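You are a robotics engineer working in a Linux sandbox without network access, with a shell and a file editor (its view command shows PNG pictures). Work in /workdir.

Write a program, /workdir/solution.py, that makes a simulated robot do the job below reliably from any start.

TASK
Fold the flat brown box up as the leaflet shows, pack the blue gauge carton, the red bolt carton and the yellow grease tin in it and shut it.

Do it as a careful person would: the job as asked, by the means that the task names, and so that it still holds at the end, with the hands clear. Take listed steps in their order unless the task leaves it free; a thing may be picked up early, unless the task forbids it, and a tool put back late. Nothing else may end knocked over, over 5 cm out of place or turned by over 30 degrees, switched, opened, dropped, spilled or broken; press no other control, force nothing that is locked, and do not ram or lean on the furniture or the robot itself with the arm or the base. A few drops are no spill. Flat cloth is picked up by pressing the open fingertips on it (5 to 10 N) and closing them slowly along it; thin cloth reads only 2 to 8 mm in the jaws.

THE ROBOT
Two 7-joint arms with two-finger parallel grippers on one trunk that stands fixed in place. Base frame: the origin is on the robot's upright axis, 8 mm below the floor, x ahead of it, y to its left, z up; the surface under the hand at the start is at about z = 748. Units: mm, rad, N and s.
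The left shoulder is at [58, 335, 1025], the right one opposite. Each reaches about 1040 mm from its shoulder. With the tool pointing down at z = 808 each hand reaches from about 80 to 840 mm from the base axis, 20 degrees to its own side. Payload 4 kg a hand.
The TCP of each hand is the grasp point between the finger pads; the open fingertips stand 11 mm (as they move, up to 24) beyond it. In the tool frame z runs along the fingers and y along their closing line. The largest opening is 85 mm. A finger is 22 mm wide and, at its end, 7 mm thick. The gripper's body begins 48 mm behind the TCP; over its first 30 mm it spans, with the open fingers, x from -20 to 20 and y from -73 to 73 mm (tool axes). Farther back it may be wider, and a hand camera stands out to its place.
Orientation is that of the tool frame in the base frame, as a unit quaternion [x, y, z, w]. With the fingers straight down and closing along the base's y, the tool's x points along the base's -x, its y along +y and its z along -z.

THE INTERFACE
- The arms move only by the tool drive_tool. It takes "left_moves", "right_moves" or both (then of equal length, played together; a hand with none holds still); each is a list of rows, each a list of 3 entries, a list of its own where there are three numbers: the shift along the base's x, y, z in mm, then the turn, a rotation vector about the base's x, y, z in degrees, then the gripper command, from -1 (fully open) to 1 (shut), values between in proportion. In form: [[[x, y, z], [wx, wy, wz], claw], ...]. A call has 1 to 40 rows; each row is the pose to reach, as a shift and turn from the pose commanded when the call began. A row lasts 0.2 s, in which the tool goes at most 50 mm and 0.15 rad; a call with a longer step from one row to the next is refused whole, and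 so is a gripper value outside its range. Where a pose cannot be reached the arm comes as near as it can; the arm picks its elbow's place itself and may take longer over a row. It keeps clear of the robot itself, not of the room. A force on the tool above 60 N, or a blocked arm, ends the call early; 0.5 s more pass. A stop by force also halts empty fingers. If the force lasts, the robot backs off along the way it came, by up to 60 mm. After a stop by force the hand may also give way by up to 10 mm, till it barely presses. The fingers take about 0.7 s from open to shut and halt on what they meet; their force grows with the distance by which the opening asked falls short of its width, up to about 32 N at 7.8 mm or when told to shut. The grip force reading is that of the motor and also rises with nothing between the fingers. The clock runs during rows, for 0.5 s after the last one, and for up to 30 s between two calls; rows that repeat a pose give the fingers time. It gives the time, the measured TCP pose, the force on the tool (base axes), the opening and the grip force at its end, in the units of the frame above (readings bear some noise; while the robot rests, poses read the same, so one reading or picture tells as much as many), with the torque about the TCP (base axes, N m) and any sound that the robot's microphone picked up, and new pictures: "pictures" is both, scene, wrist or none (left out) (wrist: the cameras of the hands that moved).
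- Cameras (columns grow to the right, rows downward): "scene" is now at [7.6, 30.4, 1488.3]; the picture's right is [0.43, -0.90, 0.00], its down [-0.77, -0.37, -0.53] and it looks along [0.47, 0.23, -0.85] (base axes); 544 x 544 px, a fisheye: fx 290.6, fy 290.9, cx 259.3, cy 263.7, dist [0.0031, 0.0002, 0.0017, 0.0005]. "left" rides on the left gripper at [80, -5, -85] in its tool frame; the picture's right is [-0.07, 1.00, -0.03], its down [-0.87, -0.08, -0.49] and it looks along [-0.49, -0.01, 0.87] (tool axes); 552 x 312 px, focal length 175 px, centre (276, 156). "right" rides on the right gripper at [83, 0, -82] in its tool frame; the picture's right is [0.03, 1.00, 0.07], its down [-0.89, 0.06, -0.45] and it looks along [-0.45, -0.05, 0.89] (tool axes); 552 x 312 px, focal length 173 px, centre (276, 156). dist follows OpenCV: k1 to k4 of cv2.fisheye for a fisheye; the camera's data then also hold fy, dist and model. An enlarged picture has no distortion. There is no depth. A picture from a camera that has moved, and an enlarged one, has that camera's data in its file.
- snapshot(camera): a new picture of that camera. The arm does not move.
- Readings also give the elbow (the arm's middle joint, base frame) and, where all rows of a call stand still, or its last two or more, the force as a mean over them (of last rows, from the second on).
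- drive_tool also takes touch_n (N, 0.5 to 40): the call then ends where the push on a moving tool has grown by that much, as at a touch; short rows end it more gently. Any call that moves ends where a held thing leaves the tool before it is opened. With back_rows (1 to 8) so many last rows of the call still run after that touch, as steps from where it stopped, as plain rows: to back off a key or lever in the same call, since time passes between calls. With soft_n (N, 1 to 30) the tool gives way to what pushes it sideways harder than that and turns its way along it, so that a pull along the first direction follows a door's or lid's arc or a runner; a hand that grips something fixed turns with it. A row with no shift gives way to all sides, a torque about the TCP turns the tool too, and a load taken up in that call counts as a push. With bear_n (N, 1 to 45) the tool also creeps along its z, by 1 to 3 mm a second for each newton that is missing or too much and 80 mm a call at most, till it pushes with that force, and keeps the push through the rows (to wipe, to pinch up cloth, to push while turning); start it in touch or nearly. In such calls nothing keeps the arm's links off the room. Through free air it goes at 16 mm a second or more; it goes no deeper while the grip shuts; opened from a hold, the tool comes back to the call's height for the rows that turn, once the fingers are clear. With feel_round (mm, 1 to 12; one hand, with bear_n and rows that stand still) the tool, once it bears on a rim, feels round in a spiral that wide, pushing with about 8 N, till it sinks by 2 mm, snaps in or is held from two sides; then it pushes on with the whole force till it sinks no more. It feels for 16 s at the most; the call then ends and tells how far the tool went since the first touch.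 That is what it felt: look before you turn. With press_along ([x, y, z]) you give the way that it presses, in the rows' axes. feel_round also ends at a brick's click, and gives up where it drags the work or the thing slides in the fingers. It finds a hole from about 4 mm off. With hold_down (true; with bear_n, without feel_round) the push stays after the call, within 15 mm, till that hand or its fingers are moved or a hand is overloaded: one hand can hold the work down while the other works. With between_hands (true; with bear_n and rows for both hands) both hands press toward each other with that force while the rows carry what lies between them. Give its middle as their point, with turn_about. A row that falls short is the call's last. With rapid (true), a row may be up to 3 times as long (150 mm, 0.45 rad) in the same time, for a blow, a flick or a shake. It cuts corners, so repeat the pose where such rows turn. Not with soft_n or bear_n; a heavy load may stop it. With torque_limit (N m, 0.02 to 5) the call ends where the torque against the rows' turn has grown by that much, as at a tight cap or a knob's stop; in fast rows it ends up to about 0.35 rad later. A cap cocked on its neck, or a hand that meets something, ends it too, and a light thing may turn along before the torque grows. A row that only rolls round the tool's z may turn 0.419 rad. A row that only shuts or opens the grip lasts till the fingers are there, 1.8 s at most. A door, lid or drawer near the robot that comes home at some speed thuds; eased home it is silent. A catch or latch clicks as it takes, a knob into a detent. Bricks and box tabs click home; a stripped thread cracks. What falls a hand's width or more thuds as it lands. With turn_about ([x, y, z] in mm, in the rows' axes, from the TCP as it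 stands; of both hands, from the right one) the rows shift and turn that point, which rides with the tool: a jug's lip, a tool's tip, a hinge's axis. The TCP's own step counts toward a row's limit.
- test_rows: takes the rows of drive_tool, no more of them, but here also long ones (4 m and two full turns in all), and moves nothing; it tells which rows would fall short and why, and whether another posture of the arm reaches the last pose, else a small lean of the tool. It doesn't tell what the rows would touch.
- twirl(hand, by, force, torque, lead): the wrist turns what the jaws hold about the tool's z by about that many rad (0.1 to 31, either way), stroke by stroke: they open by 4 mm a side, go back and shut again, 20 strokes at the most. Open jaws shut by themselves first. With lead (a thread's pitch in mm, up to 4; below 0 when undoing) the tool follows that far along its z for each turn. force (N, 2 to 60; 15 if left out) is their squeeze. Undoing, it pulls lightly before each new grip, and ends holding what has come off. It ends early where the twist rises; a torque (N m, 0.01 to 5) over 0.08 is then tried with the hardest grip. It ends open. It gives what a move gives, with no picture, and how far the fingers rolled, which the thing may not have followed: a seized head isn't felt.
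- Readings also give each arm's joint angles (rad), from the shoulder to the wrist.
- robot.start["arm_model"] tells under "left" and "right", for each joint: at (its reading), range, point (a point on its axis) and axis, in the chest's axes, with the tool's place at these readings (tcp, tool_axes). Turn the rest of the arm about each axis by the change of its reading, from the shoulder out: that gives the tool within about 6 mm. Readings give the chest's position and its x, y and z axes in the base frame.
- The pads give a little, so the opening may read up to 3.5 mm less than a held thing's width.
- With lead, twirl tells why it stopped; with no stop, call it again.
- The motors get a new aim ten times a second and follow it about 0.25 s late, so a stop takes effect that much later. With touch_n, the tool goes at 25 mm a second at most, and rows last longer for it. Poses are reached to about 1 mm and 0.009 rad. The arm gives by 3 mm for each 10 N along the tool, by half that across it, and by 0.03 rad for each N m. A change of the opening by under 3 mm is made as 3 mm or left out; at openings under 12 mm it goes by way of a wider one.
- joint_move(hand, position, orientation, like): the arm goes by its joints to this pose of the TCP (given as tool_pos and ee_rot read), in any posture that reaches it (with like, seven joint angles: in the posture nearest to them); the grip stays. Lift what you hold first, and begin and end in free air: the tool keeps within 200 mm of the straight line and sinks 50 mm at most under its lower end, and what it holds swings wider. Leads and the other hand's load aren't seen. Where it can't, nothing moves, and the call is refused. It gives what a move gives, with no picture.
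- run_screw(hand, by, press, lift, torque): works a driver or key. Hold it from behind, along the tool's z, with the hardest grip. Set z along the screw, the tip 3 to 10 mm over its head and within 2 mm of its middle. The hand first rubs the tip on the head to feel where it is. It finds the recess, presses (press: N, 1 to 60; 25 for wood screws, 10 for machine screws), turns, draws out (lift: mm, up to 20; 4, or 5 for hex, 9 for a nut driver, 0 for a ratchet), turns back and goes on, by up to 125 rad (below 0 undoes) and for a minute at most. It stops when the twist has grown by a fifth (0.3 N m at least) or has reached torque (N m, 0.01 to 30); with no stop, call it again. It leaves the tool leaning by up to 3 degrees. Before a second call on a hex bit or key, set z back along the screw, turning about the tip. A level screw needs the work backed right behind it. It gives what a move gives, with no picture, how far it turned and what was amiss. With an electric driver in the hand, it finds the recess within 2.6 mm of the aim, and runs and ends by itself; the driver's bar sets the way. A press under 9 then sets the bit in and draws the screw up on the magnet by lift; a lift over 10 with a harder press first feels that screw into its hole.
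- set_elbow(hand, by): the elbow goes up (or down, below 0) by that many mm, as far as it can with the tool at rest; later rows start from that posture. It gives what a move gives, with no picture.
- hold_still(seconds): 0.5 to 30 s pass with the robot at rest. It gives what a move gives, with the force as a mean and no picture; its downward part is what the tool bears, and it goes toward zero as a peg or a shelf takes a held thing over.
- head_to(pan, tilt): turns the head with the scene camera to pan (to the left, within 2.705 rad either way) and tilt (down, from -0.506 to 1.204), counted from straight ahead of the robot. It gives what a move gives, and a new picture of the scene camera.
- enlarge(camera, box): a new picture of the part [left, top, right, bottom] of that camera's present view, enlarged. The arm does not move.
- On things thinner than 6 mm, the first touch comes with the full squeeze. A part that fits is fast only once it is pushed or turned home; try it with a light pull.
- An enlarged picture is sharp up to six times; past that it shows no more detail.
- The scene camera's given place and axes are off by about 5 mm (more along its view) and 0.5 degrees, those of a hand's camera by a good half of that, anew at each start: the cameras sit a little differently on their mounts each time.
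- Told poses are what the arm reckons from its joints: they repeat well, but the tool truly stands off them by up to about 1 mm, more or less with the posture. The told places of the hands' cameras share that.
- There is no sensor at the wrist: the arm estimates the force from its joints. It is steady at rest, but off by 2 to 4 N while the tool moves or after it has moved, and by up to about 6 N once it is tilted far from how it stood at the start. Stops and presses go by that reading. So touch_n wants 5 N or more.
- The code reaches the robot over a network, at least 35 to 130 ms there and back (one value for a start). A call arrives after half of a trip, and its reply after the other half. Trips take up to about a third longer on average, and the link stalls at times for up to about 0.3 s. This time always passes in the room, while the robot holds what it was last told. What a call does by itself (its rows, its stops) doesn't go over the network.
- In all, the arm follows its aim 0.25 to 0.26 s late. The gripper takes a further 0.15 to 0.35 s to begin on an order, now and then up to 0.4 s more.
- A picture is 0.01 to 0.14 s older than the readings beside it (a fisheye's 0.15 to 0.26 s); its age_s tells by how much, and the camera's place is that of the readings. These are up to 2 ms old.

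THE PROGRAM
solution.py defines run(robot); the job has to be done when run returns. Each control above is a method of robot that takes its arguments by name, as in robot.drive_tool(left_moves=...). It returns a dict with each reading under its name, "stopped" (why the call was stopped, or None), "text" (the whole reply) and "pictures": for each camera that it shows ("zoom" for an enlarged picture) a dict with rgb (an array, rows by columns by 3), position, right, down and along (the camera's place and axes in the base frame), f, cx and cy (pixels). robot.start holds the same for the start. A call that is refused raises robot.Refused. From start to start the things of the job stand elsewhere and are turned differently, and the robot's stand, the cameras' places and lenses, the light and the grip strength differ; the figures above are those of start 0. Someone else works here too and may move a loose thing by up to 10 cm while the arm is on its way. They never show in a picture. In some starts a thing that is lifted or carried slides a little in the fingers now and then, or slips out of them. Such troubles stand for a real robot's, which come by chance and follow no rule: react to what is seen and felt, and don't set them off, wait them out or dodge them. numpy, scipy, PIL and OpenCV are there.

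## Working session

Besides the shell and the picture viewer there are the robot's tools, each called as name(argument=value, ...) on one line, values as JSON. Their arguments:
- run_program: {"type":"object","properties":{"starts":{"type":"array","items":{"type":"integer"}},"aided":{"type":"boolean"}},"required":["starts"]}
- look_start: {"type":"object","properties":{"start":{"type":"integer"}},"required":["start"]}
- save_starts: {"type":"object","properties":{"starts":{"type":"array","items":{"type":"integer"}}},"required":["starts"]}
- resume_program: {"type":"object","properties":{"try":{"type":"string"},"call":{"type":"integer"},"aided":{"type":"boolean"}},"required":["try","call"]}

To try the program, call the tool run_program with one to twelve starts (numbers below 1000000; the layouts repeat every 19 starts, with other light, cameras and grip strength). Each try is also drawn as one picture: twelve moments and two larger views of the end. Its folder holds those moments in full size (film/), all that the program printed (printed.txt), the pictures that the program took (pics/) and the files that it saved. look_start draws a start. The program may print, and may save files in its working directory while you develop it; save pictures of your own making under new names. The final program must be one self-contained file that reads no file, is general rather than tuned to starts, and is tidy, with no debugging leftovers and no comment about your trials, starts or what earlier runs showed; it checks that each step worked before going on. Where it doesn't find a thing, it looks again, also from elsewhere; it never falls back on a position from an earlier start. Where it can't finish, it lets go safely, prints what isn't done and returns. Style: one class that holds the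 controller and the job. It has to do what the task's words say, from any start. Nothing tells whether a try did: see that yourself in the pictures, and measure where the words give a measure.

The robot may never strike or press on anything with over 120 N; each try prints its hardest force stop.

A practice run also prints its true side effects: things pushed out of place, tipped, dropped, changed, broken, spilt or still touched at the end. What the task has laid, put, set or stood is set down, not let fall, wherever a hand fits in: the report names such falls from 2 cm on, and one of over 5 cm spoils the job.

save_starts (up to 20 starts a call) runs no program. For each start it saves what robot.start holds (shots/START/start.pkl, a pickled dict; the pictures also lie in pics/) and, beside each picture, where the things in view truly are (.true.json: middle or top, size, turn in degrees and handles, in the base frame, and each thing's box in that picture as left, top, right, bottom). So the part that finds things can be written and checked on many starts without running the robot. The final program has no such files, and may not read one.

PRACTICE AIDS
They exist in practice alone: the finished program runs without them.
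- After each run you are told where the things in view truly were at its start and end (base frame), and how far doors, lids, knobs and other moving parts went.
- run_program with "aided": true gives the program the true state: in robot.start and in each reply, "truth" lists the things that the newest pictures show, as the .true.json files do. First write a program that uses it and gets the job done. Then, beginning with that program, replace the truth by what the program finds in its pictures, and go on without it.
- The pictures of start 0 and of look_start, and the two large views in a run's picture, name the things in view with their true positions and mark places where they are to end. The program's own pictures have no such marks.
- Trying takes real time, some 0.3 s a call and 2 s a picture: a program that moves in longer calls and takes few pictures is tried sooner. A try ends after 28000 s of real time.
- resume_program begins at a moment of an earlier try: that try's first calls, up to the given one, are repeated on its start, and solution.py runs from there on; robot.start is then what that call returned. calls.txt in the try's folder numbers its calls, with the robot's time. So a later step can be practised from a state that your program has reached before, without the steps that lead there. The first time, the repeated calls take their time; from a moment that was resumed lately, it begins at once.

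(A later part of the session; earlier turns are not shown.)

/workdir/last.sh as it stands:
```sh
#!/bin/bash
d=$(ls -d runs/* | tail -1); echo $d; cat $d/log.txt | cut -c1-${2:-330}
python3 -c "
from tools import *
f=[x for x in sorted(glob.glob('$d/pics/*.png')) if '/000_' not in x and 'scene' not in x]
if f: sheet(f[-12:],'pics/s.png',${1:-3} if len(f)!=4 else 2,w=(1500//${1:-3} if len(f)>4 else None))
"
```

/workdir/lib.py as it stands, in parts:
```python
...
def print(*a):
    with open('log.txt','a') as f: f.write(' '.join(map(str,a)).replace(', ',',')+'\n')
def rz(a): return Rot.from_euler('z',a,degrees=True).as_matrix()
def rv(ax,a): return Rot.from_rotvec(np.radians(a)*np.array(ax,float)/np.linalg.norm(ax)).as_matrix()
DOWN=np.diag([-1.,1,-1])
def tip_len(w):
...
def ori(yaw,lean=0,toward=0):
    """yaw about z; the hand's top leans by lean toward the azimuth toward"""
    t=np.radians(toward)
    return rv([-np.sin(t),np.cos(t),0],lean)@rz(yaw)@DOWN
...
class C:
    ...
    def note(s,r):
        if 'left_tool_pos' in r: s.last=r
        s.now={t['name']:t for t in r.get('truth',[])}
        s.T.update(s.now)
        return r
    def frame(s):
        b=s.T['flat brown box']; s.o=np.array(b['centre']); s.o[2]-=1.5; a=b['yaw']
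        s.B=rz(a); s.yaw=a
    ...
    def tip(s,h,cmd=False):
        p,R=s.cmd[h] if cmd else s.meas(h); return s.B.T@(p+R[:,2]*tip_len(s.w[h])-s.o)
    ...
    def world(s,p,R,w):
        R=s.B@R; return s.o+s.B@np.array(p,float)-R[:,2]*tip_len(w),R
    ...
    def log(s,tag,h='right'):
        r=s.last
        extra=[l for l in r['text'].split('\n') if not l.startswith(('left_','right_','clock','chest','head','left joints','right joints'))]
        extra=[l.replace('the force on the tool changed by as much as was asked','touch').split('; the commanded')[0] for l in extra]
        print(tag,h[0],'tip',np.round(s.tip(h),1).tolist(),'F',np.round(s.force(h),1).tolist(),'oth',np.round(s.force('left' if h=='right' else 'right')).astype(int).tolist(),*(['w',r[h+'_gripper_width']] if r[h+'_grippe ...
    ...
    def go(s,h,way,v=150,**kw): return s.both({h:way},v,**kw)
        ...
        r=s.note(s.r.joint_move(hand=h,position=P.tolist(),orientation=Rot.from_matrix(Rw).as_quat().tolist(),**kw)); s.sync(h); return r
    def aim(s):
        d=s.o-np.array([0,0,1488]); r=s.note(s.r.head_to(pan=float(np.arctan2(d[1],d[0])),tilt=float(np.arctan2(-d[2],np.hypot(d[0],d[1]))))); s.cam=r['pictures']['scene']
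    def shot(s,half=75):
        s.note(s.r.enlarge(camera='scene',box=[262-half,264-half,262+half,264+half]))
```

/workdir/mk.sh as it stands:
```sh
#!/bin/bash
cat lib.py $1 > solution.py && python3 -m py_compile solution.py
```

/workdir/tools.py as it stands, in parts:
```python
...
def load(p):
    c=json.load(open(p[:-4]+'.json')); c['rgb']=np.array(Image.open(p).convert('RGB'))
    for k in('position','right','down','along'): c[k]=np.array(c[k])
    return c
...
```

```bash
cd /workdir && ./last.sh
```

```text
runs/008_start5
side r tip [138.5,-27.4,0.7] F [9.2,-0.9,0.9] oth [-2,5,24] Rs=1 box=[444,15,737],-5,0 
4:4 slip0.4 F9,0.3 | 8:8 slip0.5 F8,-0.8 | 12:12 slip0.6 F7,-1.0 | 16:15 slip0.8 F8,-1.7 | 20:0 slip16.0 F1,0.2
rel r tip [151.3,-25.5,60.0] F [-0.8,-0.4,0.5] oth [-3,6,26]  box=[443,14,737],-6,0 
back r tip [133.4,-25.8,0.3] F [7.9,0.6,-1.1] oth [-2,5,25] Rs=1 box=[444,14,737],-6,0 
4:5 slip-0.2 F8,-1.5 | 8:9 slip-0.1 F7,-2.0 | 12:12 slip0.1 F6,-2.4 | 16:14 slip0.8 F6,-2.4 | 20:0 slip16.0 F1,-0.2
rel r tip [147.1,-25.8,60.4] F [-0.4,0.1,0.6] oth [-2,4,25]  box=[443,13,737],-6,0 
inner r tip [84.3,-26.8,2.7] F [10.0,0.6,0.9] oth [-3,4,26] w 85.5 Rs=1 box=[442,13,737],-7,0 
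4:5 slip-0.1 F10,-0.4 | 8:8 slip0.0 F9,-1.5 | 12:11 slip-0.2 F10,-1.6 | 16:16 slip-0.0 F10,-2.4 | 20:20 slip0.0 F9,-1.7 | 25:25 slip-0.2 F9,-0.3 | 30:29 slip-0.2 F8,-0.3 | 35:35 slip-0.0 F7,0.1 | 40:40 slip-0.1 F7,0.8 | 50:51 slip-0.2 F5,1.8 | 60:62 slip0.0 F5,2.0
rel r tip [96.9,-25.1,59.6] F [-0.5,1.0,-0.3] oth [-3,3,26] w 85.3 Rs=28 box=[441,13,737],-7,0 
```

```bash
cd /workdir
cat > e4.py <<'EOF'
def ang(c,n): return c.now['flat brown box '+n]['now']
def run(robot):
    c=C(robot); c.shot(); c.frame(); y=-35
    c.go('right',[([150,y,60],ori(90),0),([150,y,12],),([135,y,14],)]);
    for x,z,l in ((110,25,10),(90,30,10),(80,32,20),(72,32,25),(65,30,28),(58,28,28),(52,24,28),(48,18,28)):
        c.go('right',[([max(x,88),y,30],ori(90,l,0)),([x,y,z],)],v=30); c.log(f'x{x}')
        c.go('right',[([x+20,y,45],),([125,y,35],ori(90,10,0))],v=50); c.log('  back')
        if ang(c,'right side')>88: break
    c.shot()
    for i in range(2):
        c.note(robot.hold_still(seconds=15)); c.log('wait')
    c.go('right',[([125,-110,18],ori(90))])
    for a in (30,60,90,110,125,140):
        way=[([81.3-42*np.sin(t)+10*np.cos(t),-68.2-42*np.cos(t)-10*np.sin(t),18],ori(90)) for t in np.radians(np.linspace(max(-10,a-70),a,8))]
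        c.go('right',way,v=40); c.log(f'ear{a}')
        c.go('right',way[::-1],v=40); c.log('  back')
    c.shot()
EOF
./mk.sh e4.py
```

```text
(no output)
```

resume_program(try="008_start5", call=45, aided=true)

```text
start 5: the program ran to its end; ended at 166 s after 35 calls; force stops 0; side effects: kit box is still touched; picture: runs/009_start5/film.png
truly, at the start (base frame, mm): flat brown box middle [443.0, 21.0, 737.0], turned -5.0 degrees; blue gauge carton middle [602.0, 150.0, 745.0], turned 166.0 degrees; flat brown box inside top [443.0, 22.0, 738.0], turned -5.0 degrees; red bolt carton middle [627.0, 244.0, 746.0], turned -40.0 degrees; yellow grease tin middle [667.0, -22.0, 746.0], turned 161.0 degrees; flat brown box lid flap middle [466.0, 290.0, 737.0], turned to 0.0 degrees (shut 90.0, open 0.0); flat brown box right lid wing middle [553.0, 200.0, 737.0], turned to 0.0 degrees (shut 90.0, open 0.0); flat brown box lid middle [459.0, 205.0, 737.0], turned to -0.0 degrees (shut 90.0, open 0.0); flat brown box wall top middle [433.0, -101.0, 737.0], turned to -0.0 degrees (shut 90.0, open 0.0); flat brown box front wall middle [435.0, -74.0, 737.0], turned to -0.0 degrees (shut 90.0, open 0.0); flat brown box inner wall middle [431.0, -128.0, 737.0], turned to 0.0 degrees (shut 90.0, open 0.0); flat brown box right front ear middle [540.0, -85.0, 737.0], turned to -0.0 degrees (shut 90.0, open 0.0); flat brown box right back ear middle [556.0, 106.0, 737.0], turned to 0.0 degrees (shut 90.0, open 0.0); flat brown box left lid wing middle [364.0, 216.0, 737.0], turned to 0.0 degrees (shut 90.0, open 0.0); flat brown box back wall middle [451.0, 116.0, 737.0], turned to -0.0 degrees (shut 90.0, open 0.0); flat brown box left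 front ear middle [330.0, -68.0, 737.0], turned to -0.0 degrees (shut 90.0, open 0.0)
truly, at the end (base frame, mm): flat brown box middle [442.0, 12.0, 737.0], turned -8.0 degrees; blue gauge carton middle [609.0, 146.0, 745.0], turned 164.0 degrees; flat brown box inside top [443.0, 13.0, 738.0], turned -8.0 degrees; yellow grease tin middle [667.0, -22.0, 746.0], turned 161.0 degrees; flat brown box front wall middle [430.0, -83.0, 737.0], turned to 0.0 degrees (shut 90.0, open 0.0); flat brown box back wall middle [455.0, 106.0, 737.0], turned to 0.0 degrees (shut 90.0, open 0.0); flat brown box wall top middle [426.0, -109.0, 737.0], turned to -0.0 degrees (shut 90.0, open 0.0); flat brown box right front ear middle [532.0, -98.0, 745.0], turned to -1.5 degrees (shut 90.0, open 0.0); flat brown box inner wall middle [423.0, -136.0, 737.0], turned to -0.0 degrees (shut 90.0, open 0.0); flat brown box right side middle [545.0, -2.0, 746.0], turned to 22.7 degrees (shut 90.0, open 0.0); flat brown box left side middle [338.0, 25.0, 737.0], turned to 0.0 degrees (shut 90.0, open 0.0); flat brown box right back ear middle [557.0, 92.0, 746.0], turned to 0.1 degrees (shut 90.0, open 0.0); flat brown box left back ear middle [351.0, 119.0, 737.0], turned to 0.0 degrees (shut 90.0, open 0.0); flat brown box lid middle [467.0, 195.0, 737.0], turned to -0.0 degrees (shut 90.0, open 0.0); flat brown box left front ear middle [326.0, -71.0, 737.0], turned to 0.0 degrees (shut 90.0, open 0.0); flat brown box right lid wing middle [561.0, 186.0, 737.0], turned to 0.1 degrees (shut 90.0, open 0.0)
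truly, parts that move: flat brown box lid flap turns from 90 (shut) to 0 (open) degrees: 0 at the start, 0 to 0 on the way, 0 at the end; flat brown box right lid wing turns from 90 (shut) to 0 (open) degrees: 0 at the start, 0 to 0.1 on the way, 0.1 at the end; flat brown box lid turns from 90 (shut) to 0 (open) degrees: -0 at the start, -0 to -0 on the way, -0 at the end; flat brown box wall top turns from 90 (shut) to 0 (open) degrees: -0 at the start, -0 to -0 on the way, -0 at the end; flat brown box front wall turns from 90 (shut) to 0 (open) degrees: -0 at the start, -0 to -0 on the way, 0 at the end; flat brown box inner wall turns from 90 (shut) to 0 (open) degrees: 0 at the start, 0 to 0 on the way, -0 at the end; flat brown box right front ear turns from 90 (shut) to 0 (open) degrees: -0 at the start, -1.6 to -0 on the way, -1.5 at the end; flat brown box right back ear turns from 90 (shut) to 0 (open) degrees: 0 at the start, 0 to 0.1 on the way, 0.1 at the end
```

```bash
cd /workdir && tail -1 runs/008_start5/calls.txt; ./last.sh
```

```text
45 64.2 s drive_tool
runs/009_start5
x110 r tip [117.5,-35.7,33.0] F [11.3,2.1,10.1] oth [-4,3,26] Rs=49 box=[441,13,737],-7,0 
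  back r tip [124.5,-35.3,35.3] F [1.1,1.0,0.9] oth [-4,3,26] Rs=28 box=[441,12,737],-7,0 
x90 r tip [89.8,-35.1,30.8] F [1.1,0.7,0.3] oth [-3,3,26] Rs=28 box=[442,12,737],-7,0 
  back r tip [124.3,-34.4,35.7] F [-1.0,0.2,0.1] oth [-3,3,25] Rs=28 box=[442,12,737],-7,0 
x80 r tip [78.9,-35.0,32.4] F [0.4,0.3,0.4] oth [-3,3,26] Rs=28 box=[442,12,737],-7,0 
  back r tip [124.1,-35.7,36.0] F [-1.5,-0.2,1.3] oth [-3,3,25] Rs=28 box=[442,12,737],-7,0 
x72 r tip [70.9,-35.3,33.3] F [-0.8,0.0,0.3] oth [-3,3,25] Rs=28 box=[442,12,737],-7,0 
  back r tip [124.1,-35.5,35.0] F [-0.2,1.4,0.9] oth [-3,3,26] Rs=28 box=[442,12,737],-7,0 
x65 r tip [64.3,-34.8,30.9] F [0.6,0.1,-1.0] oth [-2,3,25] Rs=28 box=[442,12,737],-7,0 
  back r tip [123.8,-35.3,35.5] F [0.3,0.3,0.4] oth [-3,3,28] Rs=28 box=[442,12,737],-7,0 
x58 r tip [56.5,-35.0,28.0] F [-0.2,-0.6,1.7] oth [-2,3,27] Rs=28 box=[442,12,737],-7,0 
  back r tip [123.8,-35.7,35.0] F [0.2,0.0,0.2] oth [-2,3,27] Rs=28 box=[442,12,737],-7,0 
x52 r tip [50.8,-35.0,24.1] F [-0.0,0.3,1.2] oth [-2,3,28] Rs=28 box=[442,12,737],-7,0 
  back r tip [123.6,-34.9,35.0] F [-0.8,-0.1,0.7] oth [-2,3,27] Rs=28 box=[442,12,737],-7,0 
x48 r tip [46.7,-35.5,18.7] F [-0.4,1.1,0.8] oth [-2,3,27] Rs=28 box=[442,12,737],-7,0 
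  back r tip [123.7,-35.5,35.3] F [-1.2,1.2,1.3] oth [-2,3,27] Rs=28 box=[442,12,737],-7,0 
wait r tip [123.8,-35.5,35.0] F [-0.8,0.6,0.8] oth [-2,3,28] Rs=28 box=[442,12,737],-7,0 
wait r tip [123.8,-35.4,35.0] F [-0.8,0.7,0.9] oth [-2,2,27] Rs=28 box=[442,12,737],-7,0 
ear30 r tip [67.9,-109.3,18.0] F [0.7,0.2,0.0] oth [-2,2,27] Rs=23 RFe=-2 box=[442,12,737],-7,0 
  back r tip [96.9,-108.5,17.6] F [0.1,1.8,1.1] oth [-2,2,27] Rs=23 RFe=-2 box=[442,12,737],-7,0 
ear60 r tip [48.8,-98.4,18.7] F [0.1,0.1,0.4] oth [-2,2,27] Rs=23 RFe=-2 box=[442,12,737],-7,0 
  back r tip [97.4,-108.8,18.4] F [-0.6,-1.1,0.6] oth [-2,2,27] Rs=23 RFe=-2 box=[442,12,737],-7,0 
ear90 r tip [38.3,-78.6,18.7] F [0.3,-0.5,0.8] oth [-1,2,27] Rs=23 RFe=-2 box=[442,12,737],-7,0 
  back r tip [75.2,-111.6,17.6] F [-1.2,1.7,1.2] oth [-1,2,27] Rs=23 RFe=-2 box=[442,12,737],-7,0 
ear110 r tip [37.6,-63.7,18.3] F [0.5,-1.3,0.7] oth [-2,2,27] Rs=23 RFe=-2 box=[442,12,737],-7,0 
  back r tip [61.4,-106.7,18.2] F [-1.0,1.0,-0.3] oth [-1,2,27] Rs=23 RFe=-2 box=[442,12,737],-8,0 
ear125 r tip [39.7,-52.1,18.2] F [-0.3,0.3,0.0] oth [-1,2,27] Rs=23 RFe=-2 box=[442,12,737],-8,0 
  back r tip [51.5,-101.0,18.4] F [-0.8,0.9,0.9] oth [-1,2,27] Rs=23 RFe=-2 box=[442,12,737],-8,0 
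ear140 r tip [45.7,-43.2,18.1] F [0.1,-0.2,0.3] oth [-2,2,27] Rs=23 RFe=-2 box=[442,12,737],-8,0 
  back r tip [43.7,-92.3,18.1] F [-0.1,0.6,1.7] oth [-1,2,27] Rs=23 RFe=-2 box=[442,12,737],-8,0 
```

```bash
cd /workdir
cat >> lib.py <<'EOF'
def ang(c,n): return c.now['flat brown box '+n]['now']
def corner(th,lean,r,L):
    """(outward, up) of the pushing face's lower edge, from the hinge"""
    t=np.radians(th); l=np.radians(lean); u=np.array([np.cos(t),np.sin(t)]); n=np.array([np.sin(t),-np.cos(t)])
    if th+lean>=90: return r*u+1.5*n+[0,1.5]
    return L*u+1.5*n+[0,1.5]-(L-r)*np.array([np.sin(l),np.cos(l)])
EOF
cat > e4.py <<'EOF'
def run(robot):
    c=C(robot); c.shot(); c.frame(); y=-35
    def wp(th,lean,r=30):
        R=ori(180,lean,0); q=corner(th,lean,r,47); return (np.array([81.3+q[0],y,q[1]])+11*R[:,0],R)
    c.go('right',[([150,y,60],ori(180),0),([150,y,8],),wp(26,5),wp(40,15),wp(55,25)]);
    prev=55
    for a in (60,75,90,105,120,130,140,150):
        c.go('right',[wp(t,25,30 if t<100 else 38) for t in np.linspace(prev,a,6)],v=30); c.log(f'a{a}')
        prev=max(30,a-65)
        c.go('right',[wp(t,25 if t>45 else 10,30 if t<100 else 38) for t in np.linspace(a,prev,6)],v=30); c.log('  back')
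        if ang(c,'right side')>86: break
    c.shot()
    c.go('right',[([125,y,22],),([125,-110,18],ori(180))])
    for a in (30,60,90,110,125,140):
        way=[([81.3-42*np.sin(t)+13*np.cos(t),-68.2-42*np.cos(t)-10*np.sin(t),18],) for t in np.radians(np.linspace(max(-10,a-70),a,8))]
        c.go('right',way,v=40); c.log(f'ear{a}')
        c.go('right',way[::-1],v=40); c.log('  back')
    c.shot()
EOF
./mk.sh e4.py
```

```text
(no output)
```

resume_program(try="008_start5", call=45, aided=true)

```text
start 5: the program ran to its end; ended at 143 s after 33 calls; force stops 0; side effects: kit box is still touched; kit box right front ear is still touched; picture: runs/010_start5/film.png
truly, at the start (base frame, mm): flat brown box middle [443.0, 21.0, 737.0], turned -5.0 degrees; blue gauge carton middle [602.0, 150.0, 745.0], turned 166.0 degrees; flat brown box inside top [443.0, 22.0, 738.0], turned -5.0 degrees; red bolt carton middle [627.0, 244.0, 746.0], turned -40.0 degrees; yellow grease tin middle [667.0, -22.0, 746.0], turned 161.0 degrees; flat brown box lid flap middle [466.0, 290.0, 737.0], turned to 0.0 degrees (shut 90.0, open 0.0); flat brown box right lid wing middle [553.0, 200.0, 737.0], turned to 0.0 degrees (shut 90.0, open 0.0); flat brown box lid middle [459.0, 205.0, 737.0], turned to -0.0 degrees (shut 90.0, open 0.0); flat brown box wall top middle [433.0, -101.0, 737.0], turned to -0.0 degrees (shut 90.0, open 0.0); flat brown box front wall middle [435.0, -74.0, 737.0], turned to -0.0 degrees (shut 90.0, open 0.0); flat brown box inner wall middle [431.0, -128.0, 737.0], turned to 0.0 degrees (shut 90.0, open 0.0); flat brown box right front ear middle [540.0, -85.0, 737.0], turned to -0.0 degrees (shut 90.0, open 0.0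); flat brown box right back ear middle [556.0, 106.0, 737.0], turned to 0.0 degrees (shut 90.0, open 0.0); flat brown box left lid wing middle [364.0, 216.0, 737.0], turned to 0.0 degrees (shut 90.0, open 0.0); flat brown box back wall middle [451.0, 116.0, 737.0], turned to -0.0 degrees (shut 90.0, open 0.0); flat brown box left front ear middle [330.0, -68.0, 737.0], turned to -0.0 degrees (shut 90.0, open 0.0)
truly, at the end (base frame, mm): flat brown box middle [442.0, 12.0, 737.0], turned -7.0 degrees; blue gauge carton middle [608.0, 146.0, 745.0], turned 164.0 degrees; flat brown box inside top [442.0, 13.0, 738.0], turned -7.0 degrees; yellow grease tin middle [667.0, -22.0, 746.0], turned 161.0 degrees; flat brown box right front ear middle [494.0, -68.0, 769.0], turned to 82.8 degrees (shut 90.0, open 0.0); flat brown box back wall middle [454.0, 106.0, 737.0], turned to 0.0 degrees (shut 90.0, open 0.0); flat brown box front wall middle [430.0, -83.0, 737.0], turned to -0.0 degrees (shut 90.0, open 0.0); flat brown box wall top middle [426.0, -110.0, 737.0], turned to -0.0 degrees (shut 90.0, open 0.0); flat brown box inner wall middle [423.0, -136.0, 737.0], turned to -0.0 degrees (shut 90.0, open 0.0); flat brown box right side middle [531.0, 0.0, 759.0], turned to 70.6 degrees (shut 90.0, open 0.0); flat brown box right back ear middle [543.0, 94.0, 759.0], turned to -1.2 degrees (shut 90.0, open 0.0); flat brown box left side middle [338.0, 25.0, 737.0], turned to 0.0 degrees (shut 90.0, open 0.0); flat brown box left back ear middle [350.0, 119.0, 737.0], turned to 0.0 degrees (shut 90.0, open 0.0); flat brown box lid middle [466.0, 195.0, 737.0], turned to -0.0 degrees (shut 90.0, open 0.0); flat brown box left front ear middle [325.0, -71.0, 737.0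], turned to 0.0 degrees (shut 90.0, open 0.0); flat brown box right lid wing middle [560.0, 186.0, 737.0], turned to 0.1 degrees (shut 90.0, open 0.0)
truly, parts that move: flat brown box lid flap turns from 90 (shut) to 0 (open) degrees: 0 at the start, 0 to 0 on the way, 0 at the end; flat brown box right lid wing turns from 90 (shut) to 0 (open) degrees: 0 at the start, 0 to 0.1 on the way, 0.1 at the end; flat brown box lid turns from 90 (shut) to 0 (open) degrees: -0 at the start, -0 to -0 on the way, -0 at the end; flat brown box wall top turns from 90 (shut) to 0 (open) degrees: -0 at the start, -0 to -0 on the way, -0 at the end; flat brown box front wall turns from 90 (shut) to 0 (open) degrees: -0 at the start, -0 to -0 on the way, -0 at the end; flat brown box inner wall turns from 90 (shut) to 0 (open) degrees: 0 at the start, 0 to 0 on the way, -0 at the end; flat brown box right front ear turns from 90 (shut) to 0 (open) degrees: -0 at the start, -8.1 to 137 on the way, 82.8 at the end; flat brown box right back ear turns from 90 (shut) to 0 (open) degrees: 0 at the start, -8.1 to 0.1 on the way, -1.2 at the end
```

```bash
cd /workdir && ./last.sh
```

```text
runs/010_start5
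a60 r tip [109.6,-35.5,21.9] F [4.6,1.2,-1.1] oth [-3,3,26] Rs=60 box=[442,12,737],-7,0 
  back r tip [130.4,-35.7,5.8] F [1.4,0.2,2.9] oth [-3,3,25] Rs=32 box=[442,12,737],-7,0 
a75 r tip [101.6,-35.2,24.1] F [4.4,1.9,-3.5] oth [-3,3,26] Rs=74 box=[442,12,737],-7,0 
  back r tip [129.9,-35.7,5.2] F [-1.5,0.4,0.8] oth [-3,2,25] Rs=35 box=[442,12,737],-7,0 
a90 r tip [94.1,-35.3,26.4] F [3.4,1.5,-3.0] oth [-3,3,25] Rs=89 box=[442,12,737],-7,0 
  back r tip [130.1,-34.6,4.8] F [0.3,-0.5,1.0] oth [-3,3,27] Rs=43 box=[442,12,737],-7,0 
a105 r tip [83.8,-35.7,35.1] F [4.3,-0.3,-1.3] oth [-3,3,28] Rs=104 box=[442,12,737],-7,0 
  back r tip [125.3,-35.2,12.9] F [-0.7,1.1,-0.3] oth [-2,3,27] Rs=52 box=[442,12,737],-7,0 
a120 r tip [74.0,-35.3,31.5] F [3.8,-0.9,0.4] oth [-3,3,28] Rs=119 box=[442,12,737],-7,0 
  back r tip [111.7,-35.1,19.2] F [-0.5,1.4,0.9] oth [-2,3,28] Rs=60 box=[442,12,737],-7,0 
a130 r tip [68.3,-34.7,29.0] F [2.7,-0.4,1.5] oth [-2,3,27] Rs=128 box=[442,12,737],-7,0 
  back r tip [104.5,-35.1,24.9] F [0.4,0.7,-0.6] oth [-3,3,28] Rs=69 box=[442,12,737],-7,0 
a140 r tip [64.2,-34.5,25.8] F [3.7,0.1,3.9] oth [-3,3,28] Rs=135 RFe=-1 RBe=-1 box=[442,12,737],-7,0 
  back r tip [99.6,-34.7,26.8] F [-0.5,1.5,0.3] oth [-2,3,28] Rs=79 RFe=-1 RBe=-1 box=[442,12,737],-7,0 
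a150 r tip [62.2,-35.1,23.1] F [6.5,-0.7,7.6] oth [-3,3,28] Rs=139 RFe=-8 RBe=-8 box=[442,12,737],-7,0 
  back r tip [93.9,-35.3,27.8] F [-0.5,0.2,0.4] oth [-2,3,28] Rs=89 RFe=-1 RBe=-1 box=[442,12,737],-7,0 
ear30 r tip [70.3,-110.0,18.5] F [1.1,-0.8,-0.7] oth [-3,3,28] Rs=91 RFe=36 RBe=-1 box=[442,12,737],-7,0 
  back r tip [100.8,-108.2,18.9] F [-0.1,0.7,0.2] oth [-2,3,28] Rs=76 RFe=15 RBe=-1 box=[442,12,737],-7,0 
ear60 r tip [50.5,-98.1,19.4] F [0.8,-0.0,-0.3] oth [-2,3,27] Rs=89 RFe=70 RBe=-1 box=[442,12,737],-7,0 
  back r tip [100.2,-108.1,18.6] F [-0.3,0.1,0.6] oth [-2,3,27] Rs=76 RFe=34 RBe=-1 box=[442,12,737],-7,0 
ear90 r tip [38.3,-78.5,19.3] F [-0.4,-1.2,0.4] oth [-2,3,27] Rs=82 RFe=98 RBe=-1 box=[442,12,737],-7,0 
  back r tip [77.9,-110.8,19.1] F [-0.9,0.2,0.7] oth [-2,3,28] Rs=75 RFe=48 RBe=-1 box=[442,12,737],-7,0 
ear110 r tip [36.2,-63.1,19.1] F [-0.3,0.1,0.1] oth [-2,3,27] Rs=75 RFe=114 RBe=-1 box=[442,12,737],-7,0 
  back r tip [62.8,-106.7,18.8] F [-0.5,0.2,1.3] oth [-2,3,28] Rs=72 RFe=62 RBe=-1 box=[442,12,737],-7,0 
ear125 r tip [38.2,-52.2,19.0] F [-0.5,-0.3,0.3] oth [-2,3,27] Rs=72 RFe=126 RBe=-1 box=[442,12,737],-7,0 
  back r tip [52.7,-100.7,19.3] F [-1.0,1.0,0.3] oth [-2,3,28] Rs=71 RFe=72 RBe=-1 box=[442,12,737],-7,0 
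ear140 r tip [43.2,-42.1,19.0] F [0.1,-0.4,0.4] oth [-2,3,28] Rs=71 RFe=137 RBe=-1 box=[442,12,737],-7,0 
  back r tip [45.1,-91.8,19.1] F [-0.7,0.4,-0.1] oth [-2,2,27] Rs=71 RFe=83 RBe=-1 box=[442,12,737],-7,0 
```

```bash
cd /workdir
cat > kin.py <<'EOF'
import pickle,numpy as np
from scipy.spatial.transform import Rotation as Rot
from lib import ori,rz
S=pickle.load(open('shots/5/start.pkl','rb'))
def fk(h,q):
    m=S['arm_model'][h]; R=np.eye(3); t=np.array(S['chest position']); P=[];A=[]
    for i in range(7):
        a=np.array(m['axis'][i]);p=np.array(m['point'][i]); P.append(R@p+t);A.append(R@a)
        Q=Rot.from_rotvec(a*(q[i]-m['at'][i])).as_matrix(); t=t+R@(p-Q@p); R=R@Q
    return R@m['tcp']+t,R@np.array(m['tool_axes']).T,np.array(P),np.array(A)
if __name__=='__main__':
    np.set_printoptions(precision=2,suppress=True)
    for h in('left','right'):
        for q in([0,0,0,0,0,0,0],[0,.5,0,1.4,0,1.24,0],[0,.5,0,1.4,0,1.24,1],[.5,.5,0,1.4,0,1.24,0],[0,.5,.5,1.4,0,1.24,0]):
            p,R,P,A=fk(h,q); print(h,q,p,'x',R[:,0],'z',R[:,2],'elbow',P[3])
EOF
python3 kin.py; python3 - <<'EOF'
import pickle
for s in range(0,20,2):
    S=pickle.load(open(f'/workdir/shots/{s}/start.pkl','rb'))
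    print(s,*[str([round(x,1) for x in S[k]]).replace(' ','') for k in('left_joint angles','right_joint angles')],[round(x) for x in S['left_tool_pos']],[round(x) for x in S['right_tool_pos']])
EOF
```

```text
left [0, 0, 0, 0, 0, 0, 0] [  59.59  328.83 2069.26] x [-1. -0. -0.] z [-0.  0.  1.] elbow [  59.78  335.54 1445.44]
left [0, 0.5, 0, 1.4, 0, 1.24, 0] [559.58 328.77 982.9 ] x [1. 0. 0.] z [ 0.  0. -1.] elbow [ 261.5   335.52 1393.95]
left [0, 0.5, 0, 1.4, 0, 1.24, 1] [559.56 328.73 982.9 ] x [ 0.54 -0.84  0.  ] z [ 0.  0. -1.] elbow [ 261.5   335.52 1393.95]
left [0.5, 0.5, 0, 1.4, 0, 1.24, 0] [497.76  89.33 982.9 ] x [ 0.88 -0.48  0.  ] z [ 0. -0. -1.] elbow [ 239.41  238.16 1393.95]
left [0, 0.5, 0.5, 1.4, 0, 1.24, 0] [ 515.78  550.26 1006.82] x [0.91 0.42 0.05] z [-0.05  0.23 -0.97] elbow [ 264.14  336.3  1392.51]
right [0, 0, 0, 0, 0, 0, 0] [  59.69 -328.57 2069.35] x [-1. -0. -0.] z [-0.  0.  1.] elbow [  59.76 -335.28 1445.5 ]
right [0, 0.5, 0, 1.4, 0, 1.24, 0] [ 559.48 -328.53  982.92] x [1. 0. 0.] z [ 0.  0. -1.] elbow [ 261.5  -335.27 1393.99]
right [0, 0.5, 0, 1.4, 0, 1.24, 1] [ 559.54 -328.53  982.92] x [0.54 0.84 0.  ] z [ 0.  0. -1.] elbow [ 261.5  -335.27 1393.99]
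right [0.5, 0.5, 0, 1.4, 0, 1.24, 0] [497.65 -89.14 982.92] x [0.88 0.48 0.  ] z [ 0.  0. -1.] elbow [ 239.38 -237.92 1393.99]
right [0, 0.5, 0.5, 1.4, 0, 1.24, 0] [ 515.75 -549.95 1006.82] x [ 0.91 -0.42  0.05] z [-0.05 -0.23 -0.97] elbow [ 264.18 -336.03 1392.52]
0 [-0.4,0.5,-1.0,1.5,0.5,1.3,2.5] [-0.1,0.3,-0.7,1.5,0.2,1.5,2.5] [496, 223, 1006] [430, -164, 1086]
2 [-0.3,0.5,-0.8,1.5,0.4,1.3,2.6] [-0.5,0.6,-1.2,1.5,0.6,1.4,2.4] [501, 212, 1020] [492, -232, 1009]
4 [-0.1,0.6,-0.8,1.4,0.4,1.3,2.4] [-0.3,0.5,-0.9,1.6,0.4,1.2,2.5] [519, 162, 991] [495, -223, 977]
6 [-0.1,0.2,-0.6,1.5,0.1,1.4,2.6] [-0.1,0.5,-0.8,1.3,0.4,1.4,2.5] [419, 190, 1084] [514, -174, 1027]
8 [-0.1,0.3,-0.7,1.5,0.2,1.4,2.6] [-0.5,0.6,-1.2,1.5,0.6,1.4,2.4] [422, 182, 1068] [494, -228, 1005]
10 [-0.2,0.4,-0.6,1.5,0.2,1.4,2.8] [-0.1,0.5,-0.7,1.3,0.3,1.4,2.5] [485, 245, 1052] [515, -174, 1038]
12 [-0.4,0.5,-1.0,1.6,0.4,1.3,2.5] [-0.1,0.3,-0.7,1.5,0.2,1.5,2.5] [486, 242, 999] [431, -160, 1083]
14 [-0.2,0.3,-0.5,1.5,0.2,1.4,2.8] [-0.5,0.6,-1.2,1.5,0.6,1.4,2.4] [476, 261, 1060] [494, -226, 999]
16 [-0.0,0.5,-0.7,1.3,0.3,1.4,2.5] [-0.1,0.3,-0.7,1.5,0.2,1.5,2.6] [521, 156, 1033] [425, -175, 1089]
18 [-0.1,0.2,-0.6,1.5,0.1,1.4,2.6] [0.0,0.6,-0.7,1.3,0.3,1.4,2.5] [420, 186, 1076] [524, -145, 1036]
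```

```bash
cd /workdir
python3 - <<'EOF'
s=open('lib.py').read()
s=s.replace("DOWN=np.diag([-1.,1,-1])","DOWN=np.diag([1.,-1,-1])")
s=s.replace("    def aim(s):",'''    def arm_az(s,h,P): return np.degrees(np.arctan2(P[1]-(335 if h=='left' else -335),P[0]-58))
    def split(s,h,P,Rw):
        z=-Rw[:,2]; ax=np.cross([0,0,1],z); n=np.linalg.norm(ax); t=ax/max(n,1e-9)*np.arctan2(n,z[2])
        x=Rot.from_rotvec(-t).apply(Rw[:,0]); a0=s.arm_az(h,P)+(-12 if h=='left' else 12)
        return t,a0+(np.degrees(np.arctan2(x[1],x[0]))-a0+180)%360-180
    def best(s,h,az):
        return az if np.cos(np.radians(az+s.yaw-s.arm_az(h,s.o)))>0 else az+180
    def fly(s,h,p,R,w=None,z=110):
        p0=s.tip(h,True); t0,a0=s.split(h,*s.cmd[h]); t1,a1=s.split(h,*s.world(p,R,0))
        A=np.array([p0[0],p0[1],max(z,p0[2])]); Bp=np.array([p[0],p[1],max(z,p[2])]); w=s.w[h] if w is None else w
        n=int(max(abs(a1-a0)/7.5+np.linalg.norm(t1-t0)/0.2,np.linalg.norm(A-Bp)/40))+1
        way=[(A,)]+[(A+(Bp-A)*k,s.B.T@Rot.from_rotvec(t0+(t1-t0)*k).as_matrix()@rz(a0+(a1-a0)*k)@DOWN,w) for k in np.linspace(0,1,n+1)[1:]]+[(p,)]
        return s.go(h,way,200)
    def aim(s):''')
open('lib.py','w').write(s)
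EOF
cat > st1.py <<'EOF'
def H(c,e): return 'left' if (e>0)==(np.cos(np.radians(c.yaw))>0) else 'right'
def hold(c,e,y,lean,f=35):
    h=H(c,e); R=ori(c.best(h,0),lean,90*e); z=3+7*np.sin(np.radians(lean))
    c.fly(h,[0,e*y,z+5],R,0)
    c.go(h,[(None,)]*8,bear_n=f,hold_down=True,press_along=[0,0,-1]); c.log('hold',h); c.frame()
def park(c,e):
    h=H(c,e); c.fly(h,[0,e*170,120],ori(c.best(h,0)),0)
def side(c,e,sx,wait=0):
    h=H(c,e); y=30*e; w=85
    def wp(q,lean):
        R=ori(90*e,lean,90-90*sx); l=np.radians(lean)
        return np.array([sx*(81.3+q[0]-w/2*np.cos(l)),y,q[1]+w/2*np.sin(l)]),R
    c.fly(h,*wp([53,6],3.5),w)
    c.go(h,[wp([53,-5],3.5)],v=8,touch_n=5); z=c.tip(h)[2]-wp([0,0],3.5)[0][2]; c.log('touch',h)
    way=[wp([41,z],3.5)]
    for a in range(4,61,4):
        t=np.radians(a); way.append(wp([47*np.cos(t)-6+a/12,z+47*np.sin(t)-max(0,a-40)/10],3.5+max(0,a-36)/3))
    c.go(h,way,v=25); c.log('lift',h)
    c.go(h,[wp(corner(a,12,max(36,45-(a-60)/3),47),12) for a in range(65,143,7)]+[(None,)]*wait,v=40); c.log('over',h)
    c.go(h,[wp(corner(a,12,38,47),12) for a in (125,110,95,80,65)]+[wp([25,80],5)],v=100); c.log('rel',h); c.frame()
def ear(c,e,sx,n=1):
    h=H(c,e); R=ori(c.best(h,0)); way=[]
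    for a in range(-20,141,10):
        t=np.radians(a); way.append(([sx*(86-42*np.sin(t)+15*np.cos(t)),e*(68.2+42*np.cos(t)+13*np.sin(t)),24],))
    c.fly(h,way[0][0],R,0,z=80)
    for i in range(n):
        c.go(h,way[8*i:],v=60); c.log('ear',h)
        c.go(h,way[:7:-2],v=100)
    c.go(h,[(c.tip(h,True)+[0,0,56],)]); c.log('rel',h); c.frame()
def chain(F,T,I,r):
    """outer face point of the inner wall (outward from the front hinge, up), and the wall's direction"""
    u=lambda a:np.array([np.cos(np.radians(a)),np.sin(np.radians(a))])
    return 47.1*u(F)+6.8*u(F+T)+r*u(F+T+I)+1.5*u(F+T+I-90)+[0,1.5]
def front_lift(c):
    h=H(c,-1); w=85; az=-90 if abs((-90+c.yaw-c.arm_az(h,c.o)+180)%360-180)<140 else 90
    def wp(q,lean):
        l=np.radians(lean)
        return np.array([0,-(71.6+q[0]-w/2*np.cos(l)),q[1]+w/2*np.sin(l)]),ori(az,lean,-90)
    c.fly(h,*wp([105,6],3.5),w)
    c.go(h,[wp([105,-5],3.5)],v=8,touch_n=5); z=c.tip(h)[2]-wp([0,0],3.5)[0][2]; c.log('touch',h); c.shot()
    c.go(h,[wp([94.5,z],3.5)],v=25); c.log('push',h)
    for a0 in range(0,50,10):
        c.go(h,[wp(chain(a,.6*a,.6*a,44.5)+[-4+a/15,z],3.5) for a in np.arange(a0+2,a0+11,2)],v=25); c.log('lift',h)
    c.shot()
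    c.go(h,[wp(chain(a,.6*a,.6*a,44.5)+[2,-3],3.5) for a in (40,30,20)]+[wp([110,45],3.5),wp([110,110],3.5)]); c.log('rel',h)
EOF
cat > e5.py <<'EOF'
def run(robot):
    c=C(robot); c.frame(); c.aim()
    park(c,1); hold(c,-1,25,40); c.shot()
    side(c,1,1,25); c.shot(); side(c,1,-1); c.shot()
    ear(c,1,1); ear(c,1,-1,2); c.shot()
    park(c,1); park(c,-1); c.shot(); c.frame(); hold(c,1,50,30); c.shot()
    ear(c,-1,1); ear(c,-1,-1)
    front_lift(c); c.shot()
EOF
cat > mk.sh <<'EOF'
#!/bin/bash
cat lib.py "$@" > solution.py && python3 -m py_compile solution.py
EOF
./mk.sh st1.py e5.py
```

```text
(no output)
```

run_program(starts=[5], aided=true)

```text
start 5: the program ran to its end; ended at 125 s after 54 calls; force stops 0; side effects: kit box is still touched; picture: runs/011_start5/film.png
truly, at the start (base frame, mm): flat brown box middle [443.0, 21.0, 737.0], turned -5.0 degrees; blue gauge carton middle [602.0, 150.0, 745.0], turned 166.0 degrees; flat brown box inside top [443.0, 22.0, 738.0], turned -5.0 degrees; red bolt carton middle [627.0, 244.0, 746.0], turned -40.0 degrees; yellow grease tin middle [667.0, -22.0, 746.0], turned 161.0 degrees; flat brown box lid flap middle [466.0, 290.0, 737.0], turned to 0.0 degrees (shut 90.0, open 0.0); flat brown box right lid wing middle [553.0, 200.0, 737.0], turned to 0.0 degrees (shut 90.0, open 0.0); flat brown box lid middle [459.0, 205.0, 737.0], turned to -0.0 degrees (shut 90.0, open 0.0); flat brown box wall top middle [433.0, -101.0, 737.0], turned to -0.0 degrees (shut 90.0, open 0.0); flat brown box front wall middle [435.0, -74.0, 737.0], turned to -0.0 degrees (shut 90.0, open 0.0); flat brown box inner wall middle [431.0, -128.0, 737.0], turned to 0.0 degrees (shut 90.0,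 open 0.0); flat brown box right front ear middle [540.0, -85.0, 737.0], turned to -0.0 degrees (shut 90.0, open 0.0); flat brown box right back ear middle [556.0, 106.0, 737.0], turned to 0.0 degrees (shut 90.0, open 0.0); flat brown box left lid wing middle [364.0, 216.0, 737.0], turned to 0.0 degrees (shut 90.0, open 0.0); flat brown box back wall middle [451.0, 116.0, 737.0], turned to -0.0 degrees (shut 90.0, open 0.0); flat brown box left front ear middle [330.0, -68.0, 737.0], turned to -0.0 degrees (shut 90.0, open 0.0)
truly, at the end (base frame, mm): flat brown box middle [445.0, 20.0, 737.0], turned -5.0 degrees; blue gauge carton middle [602.0, 150.0, 745.0], turned 166.0 degrees; flat brown box inside top [445.0, 22.0, 738.0], turned -5.0 degrees; red bolt carton middle [627.0, 244.0, 746.0], turned -40.0 degrees; yellow grease tin middle [667.0, -22.0, 746.0], turned 161.0 degrees; flat brown box back wall middle [453.0, 115.0, 737.0], turned to 0.0 degrees (shut 90.0, open 0.0); flat brown box right back ear middle [513.0, 91.0, 765.0], turned to 71.2 degrees (shut 90.0, open 0.0); flat brown box right side middle [530.0, 12.0, 760.0], turned to 79.3 degrees (shut 90.0, open 0.0); flat brown box left back ear middle [349.0, 124.0, 739.0], turned to 0.0 degrees (shut 90.0, open 0.0); flat brown box inner wall middle [431.0, -128.0, 737.0], turned to 0.1 degrees (shut 90.0, open 0.0); flat brown box wall top middle [434.0, -102.0, 737.0], turned to -0.2 degrees (shut 90.0, open 0.0); flat brown box lid middle [461.0, 204.0, 737.0], turned to -0.0 degrees (shut 90.0, open 0.0); flat brown box left side middle [340.0, 29.0, 739.0], turned to 4.7 degrees (shut 90.0, open 0.0); flat brown box right front ear middle [496.0, -62.0, 765.0], turned to 72.6 degrees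 (shut 90.0, open 0.0); flat brown box front wall middle [436.0, -75.0, 737.0], turned to 0.0 degrees (shut 90.0, open 0.0); flat brown box right lid wing middle [556.0, 199.0, 737.0], turned to 0.0 degrees (shut 90.0, open 0.0)
truly, parts that move: flat brown box lid flap turns from 90 (shut) to 0 (open) degrees: 0 at the start, 0 to 0 on the way, 0 at the end; flat brown box right lid wing turns from 90 (shut) to 0 (open) degrees: 0 at the start, 0 to 0 on the way, 0 at the end; flat brown box lid turns from 90 (shut) to 0 (open) degrees: -0 at the start, -0 to -0 on the way, -0 at the end; flat brown box wall top turns from 90 (shut) to 0 (open) degrees: -0 at the start, -0.2 to -0 on the way, -0.2 at the end; flat brown box front wall turns from 90 (shut) to 0 (open) degrees: -0 at the start, -0 to -0 on the way, 0 at the end; flat brown box inner wall turns from 90 (shut) to 0 (open) degrees: 0 at the start, 0 to 0.2 on the way, 0.1 at the end; flat brown box right front ear turns from 90 (shut) to 0 (open) degrees: -0 at the start, -4.8 to 141.6 on the way, 72.6 at the end; flat brown box right back ear turns from 90 (shut) to 0 (open) degrees: 0 at the start, -4.8 to 139.5 on the way, 71.2 at the end
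```

```bash
cd /workdir && ./last.sh
```

```text
runs/011_start5
hold r tip [0.8,-24.1,4.8] F [-1.8,-8.0,36.1] oth [-1,-1,0]  box=[443,21,737],-5,0 
touch l tip [91.5,29.5,2.0] F [-0.6,-1.7,2.3] oth [-1,-7,36] w 85.3  box=[444,21,737],-5,0 stopped in row 7 (left hand): touch
lift l tip [65.2,31.5,47.1] F [3.0,0.6,0.9] oth [-2,-7,36] w 85.3 Rs=53 box=[443,22,737],-4,0 
over l tip [14.2,30.6,35.5] F [1.4,0.2,5.2] oth [-2,-7,36] w 86.1 Rs=137 RFe=-5 RBe=-5 box=[443,22,737],-4,0 
rel l tip [64.1,30.5,82.4] F [0.4,-0.9,0.1] oth [-2,-7,36] w 85.3 Rs=79 RFe=-1 RBe=-1 box=[443,22,737],-4,0 
touch l tip [-91.9,30.5,2.2] F [-0.1,-0.9,3.2] oth [-2,-7,36] w 85.3 Rs=79 RFe=-1 RBe=-1 box=[443,22,737],-4,0 stopped in row 6 (left hand): touch
lift l tip [-62.2,30.6,46.7] F [0.1,-1.0,1.8] oth [-1,-6,35] w 85.3 Ls=5 Rs=79 RFe=-1 RBe=-1 box=[444,22,737],-5,0 
over l tip [-11.7,30.2,33.1] F [-1.1,-0.2,3.2] oth [-1,-6,35] w 85.3 Ls=5 Rs=79 RFe=-1 RBe=-1 box=[444,22,737],-5,0 
rel l tip [-63.2,30.2,84.3] F [-0.7,-0.6,0.9] oth [-1,-6,35] w 85.3 Ls=5 Rs=79 RFe=-1 RBe=-1 box=[444,23,737],-5,0 
ear l tip [47.7,44.4,23.3] F [-2.3,0.2,0.2] oth [-1,-5,35] Ls=5 Rs=77 RFe=-1 RBe=140 box=[444,23,737],-5,0 
rel l tip [57.9,100.8,80.1] F [0.7,-2.5,-0.7] oth [-1,-5,35] Ls=5 Rs=75 RFe=-1 RBe=71 box=[444,23,737],-5,0 
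ear l tip [-46.9,44.3,23.8] F [-0.4,0.1,1.5] oth [-1,-5,35] Ls=5 Rs=75 RFe=-1 RBe=71 box=[444,23,737],-5,0 
ear l tip [-46.9,44.4,23.8] F [0.7,-0.2,1.9] oth [-1,-5,35] Ls=5 Rs=75 RFe=-1 RBe=71 box=[444,23,737],-5,0 
rel l tip [-56.8,100.6,79.5] F [0.8,0.3,0.9] oth [0,-5,34] Ls=5 Rs=75 RFe=-1 RBe=71 box=[444,23,737],-5,0 
hold l tip [1.2,50.0,2.2] F [-5.1,3.5,34.9] oth [0,1,1] Ls=5 Rs=75 RFe=-1 RBe=71 box=[443,21,737],-5,0 
ear r tip [45.5,-45.5,7.4] F [-1.0,-0.7,2.9] oth [-4,3,34] Ls=5 Rs=86 RFe=142 RBe=71 box=[443,21,737],-5,0 
rel r tip [56.1,-101.5,62.9] F [0.2,0.8,-0.2] oth [-4,2,34] Ls=5 Rs=79 RFe=73 RBe=71 box=[444,21,737],-5,0 
ear r tip [-48.4,-45.6,7.8] F [0.7,0.9,0.9] oth [-3,2,34] Ls=5 Rs=79 RFe=73 RBe=71 box=[444,20,737],-5,0 
rel r tip [-58.2,-101.0,64.4] F [0.8,0.7,0.9] oth [-3,1,34] Ls=5 Rs=79 RFe=73 RBe=71 box=[444,20,737],-5,0 
touch r tip [0.9,-134.0,3.4] F [0.7,0.6,4.4] oth [-2,1,34] w 85.3 Ls=5 Rs=79 RFe=73 RBe=71 box=[444,20,737],-5,0 stopped in row 3 (right hand): touch
push r tip [-0.6,-126.1,3.0] F [-0.6,-2.6,4.8] oth [-2,1,34] w 85.3 Ls=5 Rs=79 RFe=73 RBe=71 box=[444,20,737],-5,0 
lift r tip [-1.8,-121.4,29.0] F [0.2,0.3,0.3] oth [-2,1,34] w 84.7 Ls=5 Rs=79 RFe=73 RBe=71 box=[444,20,737],-5,0 
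lift r tip [-1.6,-110.1,52.0] F [0.2,0.6,-0.5] oth [-2,1,34] w 84.7 Ls=5 Rs=79 RFe=73 RBe=71 box=[444,20,737],-5,0 
lift r tip [-2.0,-93.2,71.7] F [-0.3,0.4,0.0] oth [-2,1,34] w 84.7 Ls=5 Rs=79 RFe=73 RBe=71 box=[444,20,737],-5,0 
lift r tip [-1.4,-71.5,83.7] F [-0.4,1.6,0.2] oth [-2,1,34] w 84.7 Ls=5 Rs=79 RFe=73 RBe=71 box=[445,20,737],-5,0 
lift r tip [-1.4,-47.1,87.9] F [0.2,0.5,1.0] oth [-2,1,34] w 84.7 Ls=5 Rs=79 RFe=73 RBe=71 box=[445,20,737],-5,0 
rel r tip [-2.1,-140.8,111.0] F [0.4,0.9,-0.5] oth [-2,1,34] w 84.7 Ls=5 Rs=79 RFe=73 RBe=71 box=[445,20,737],-5,0 
```

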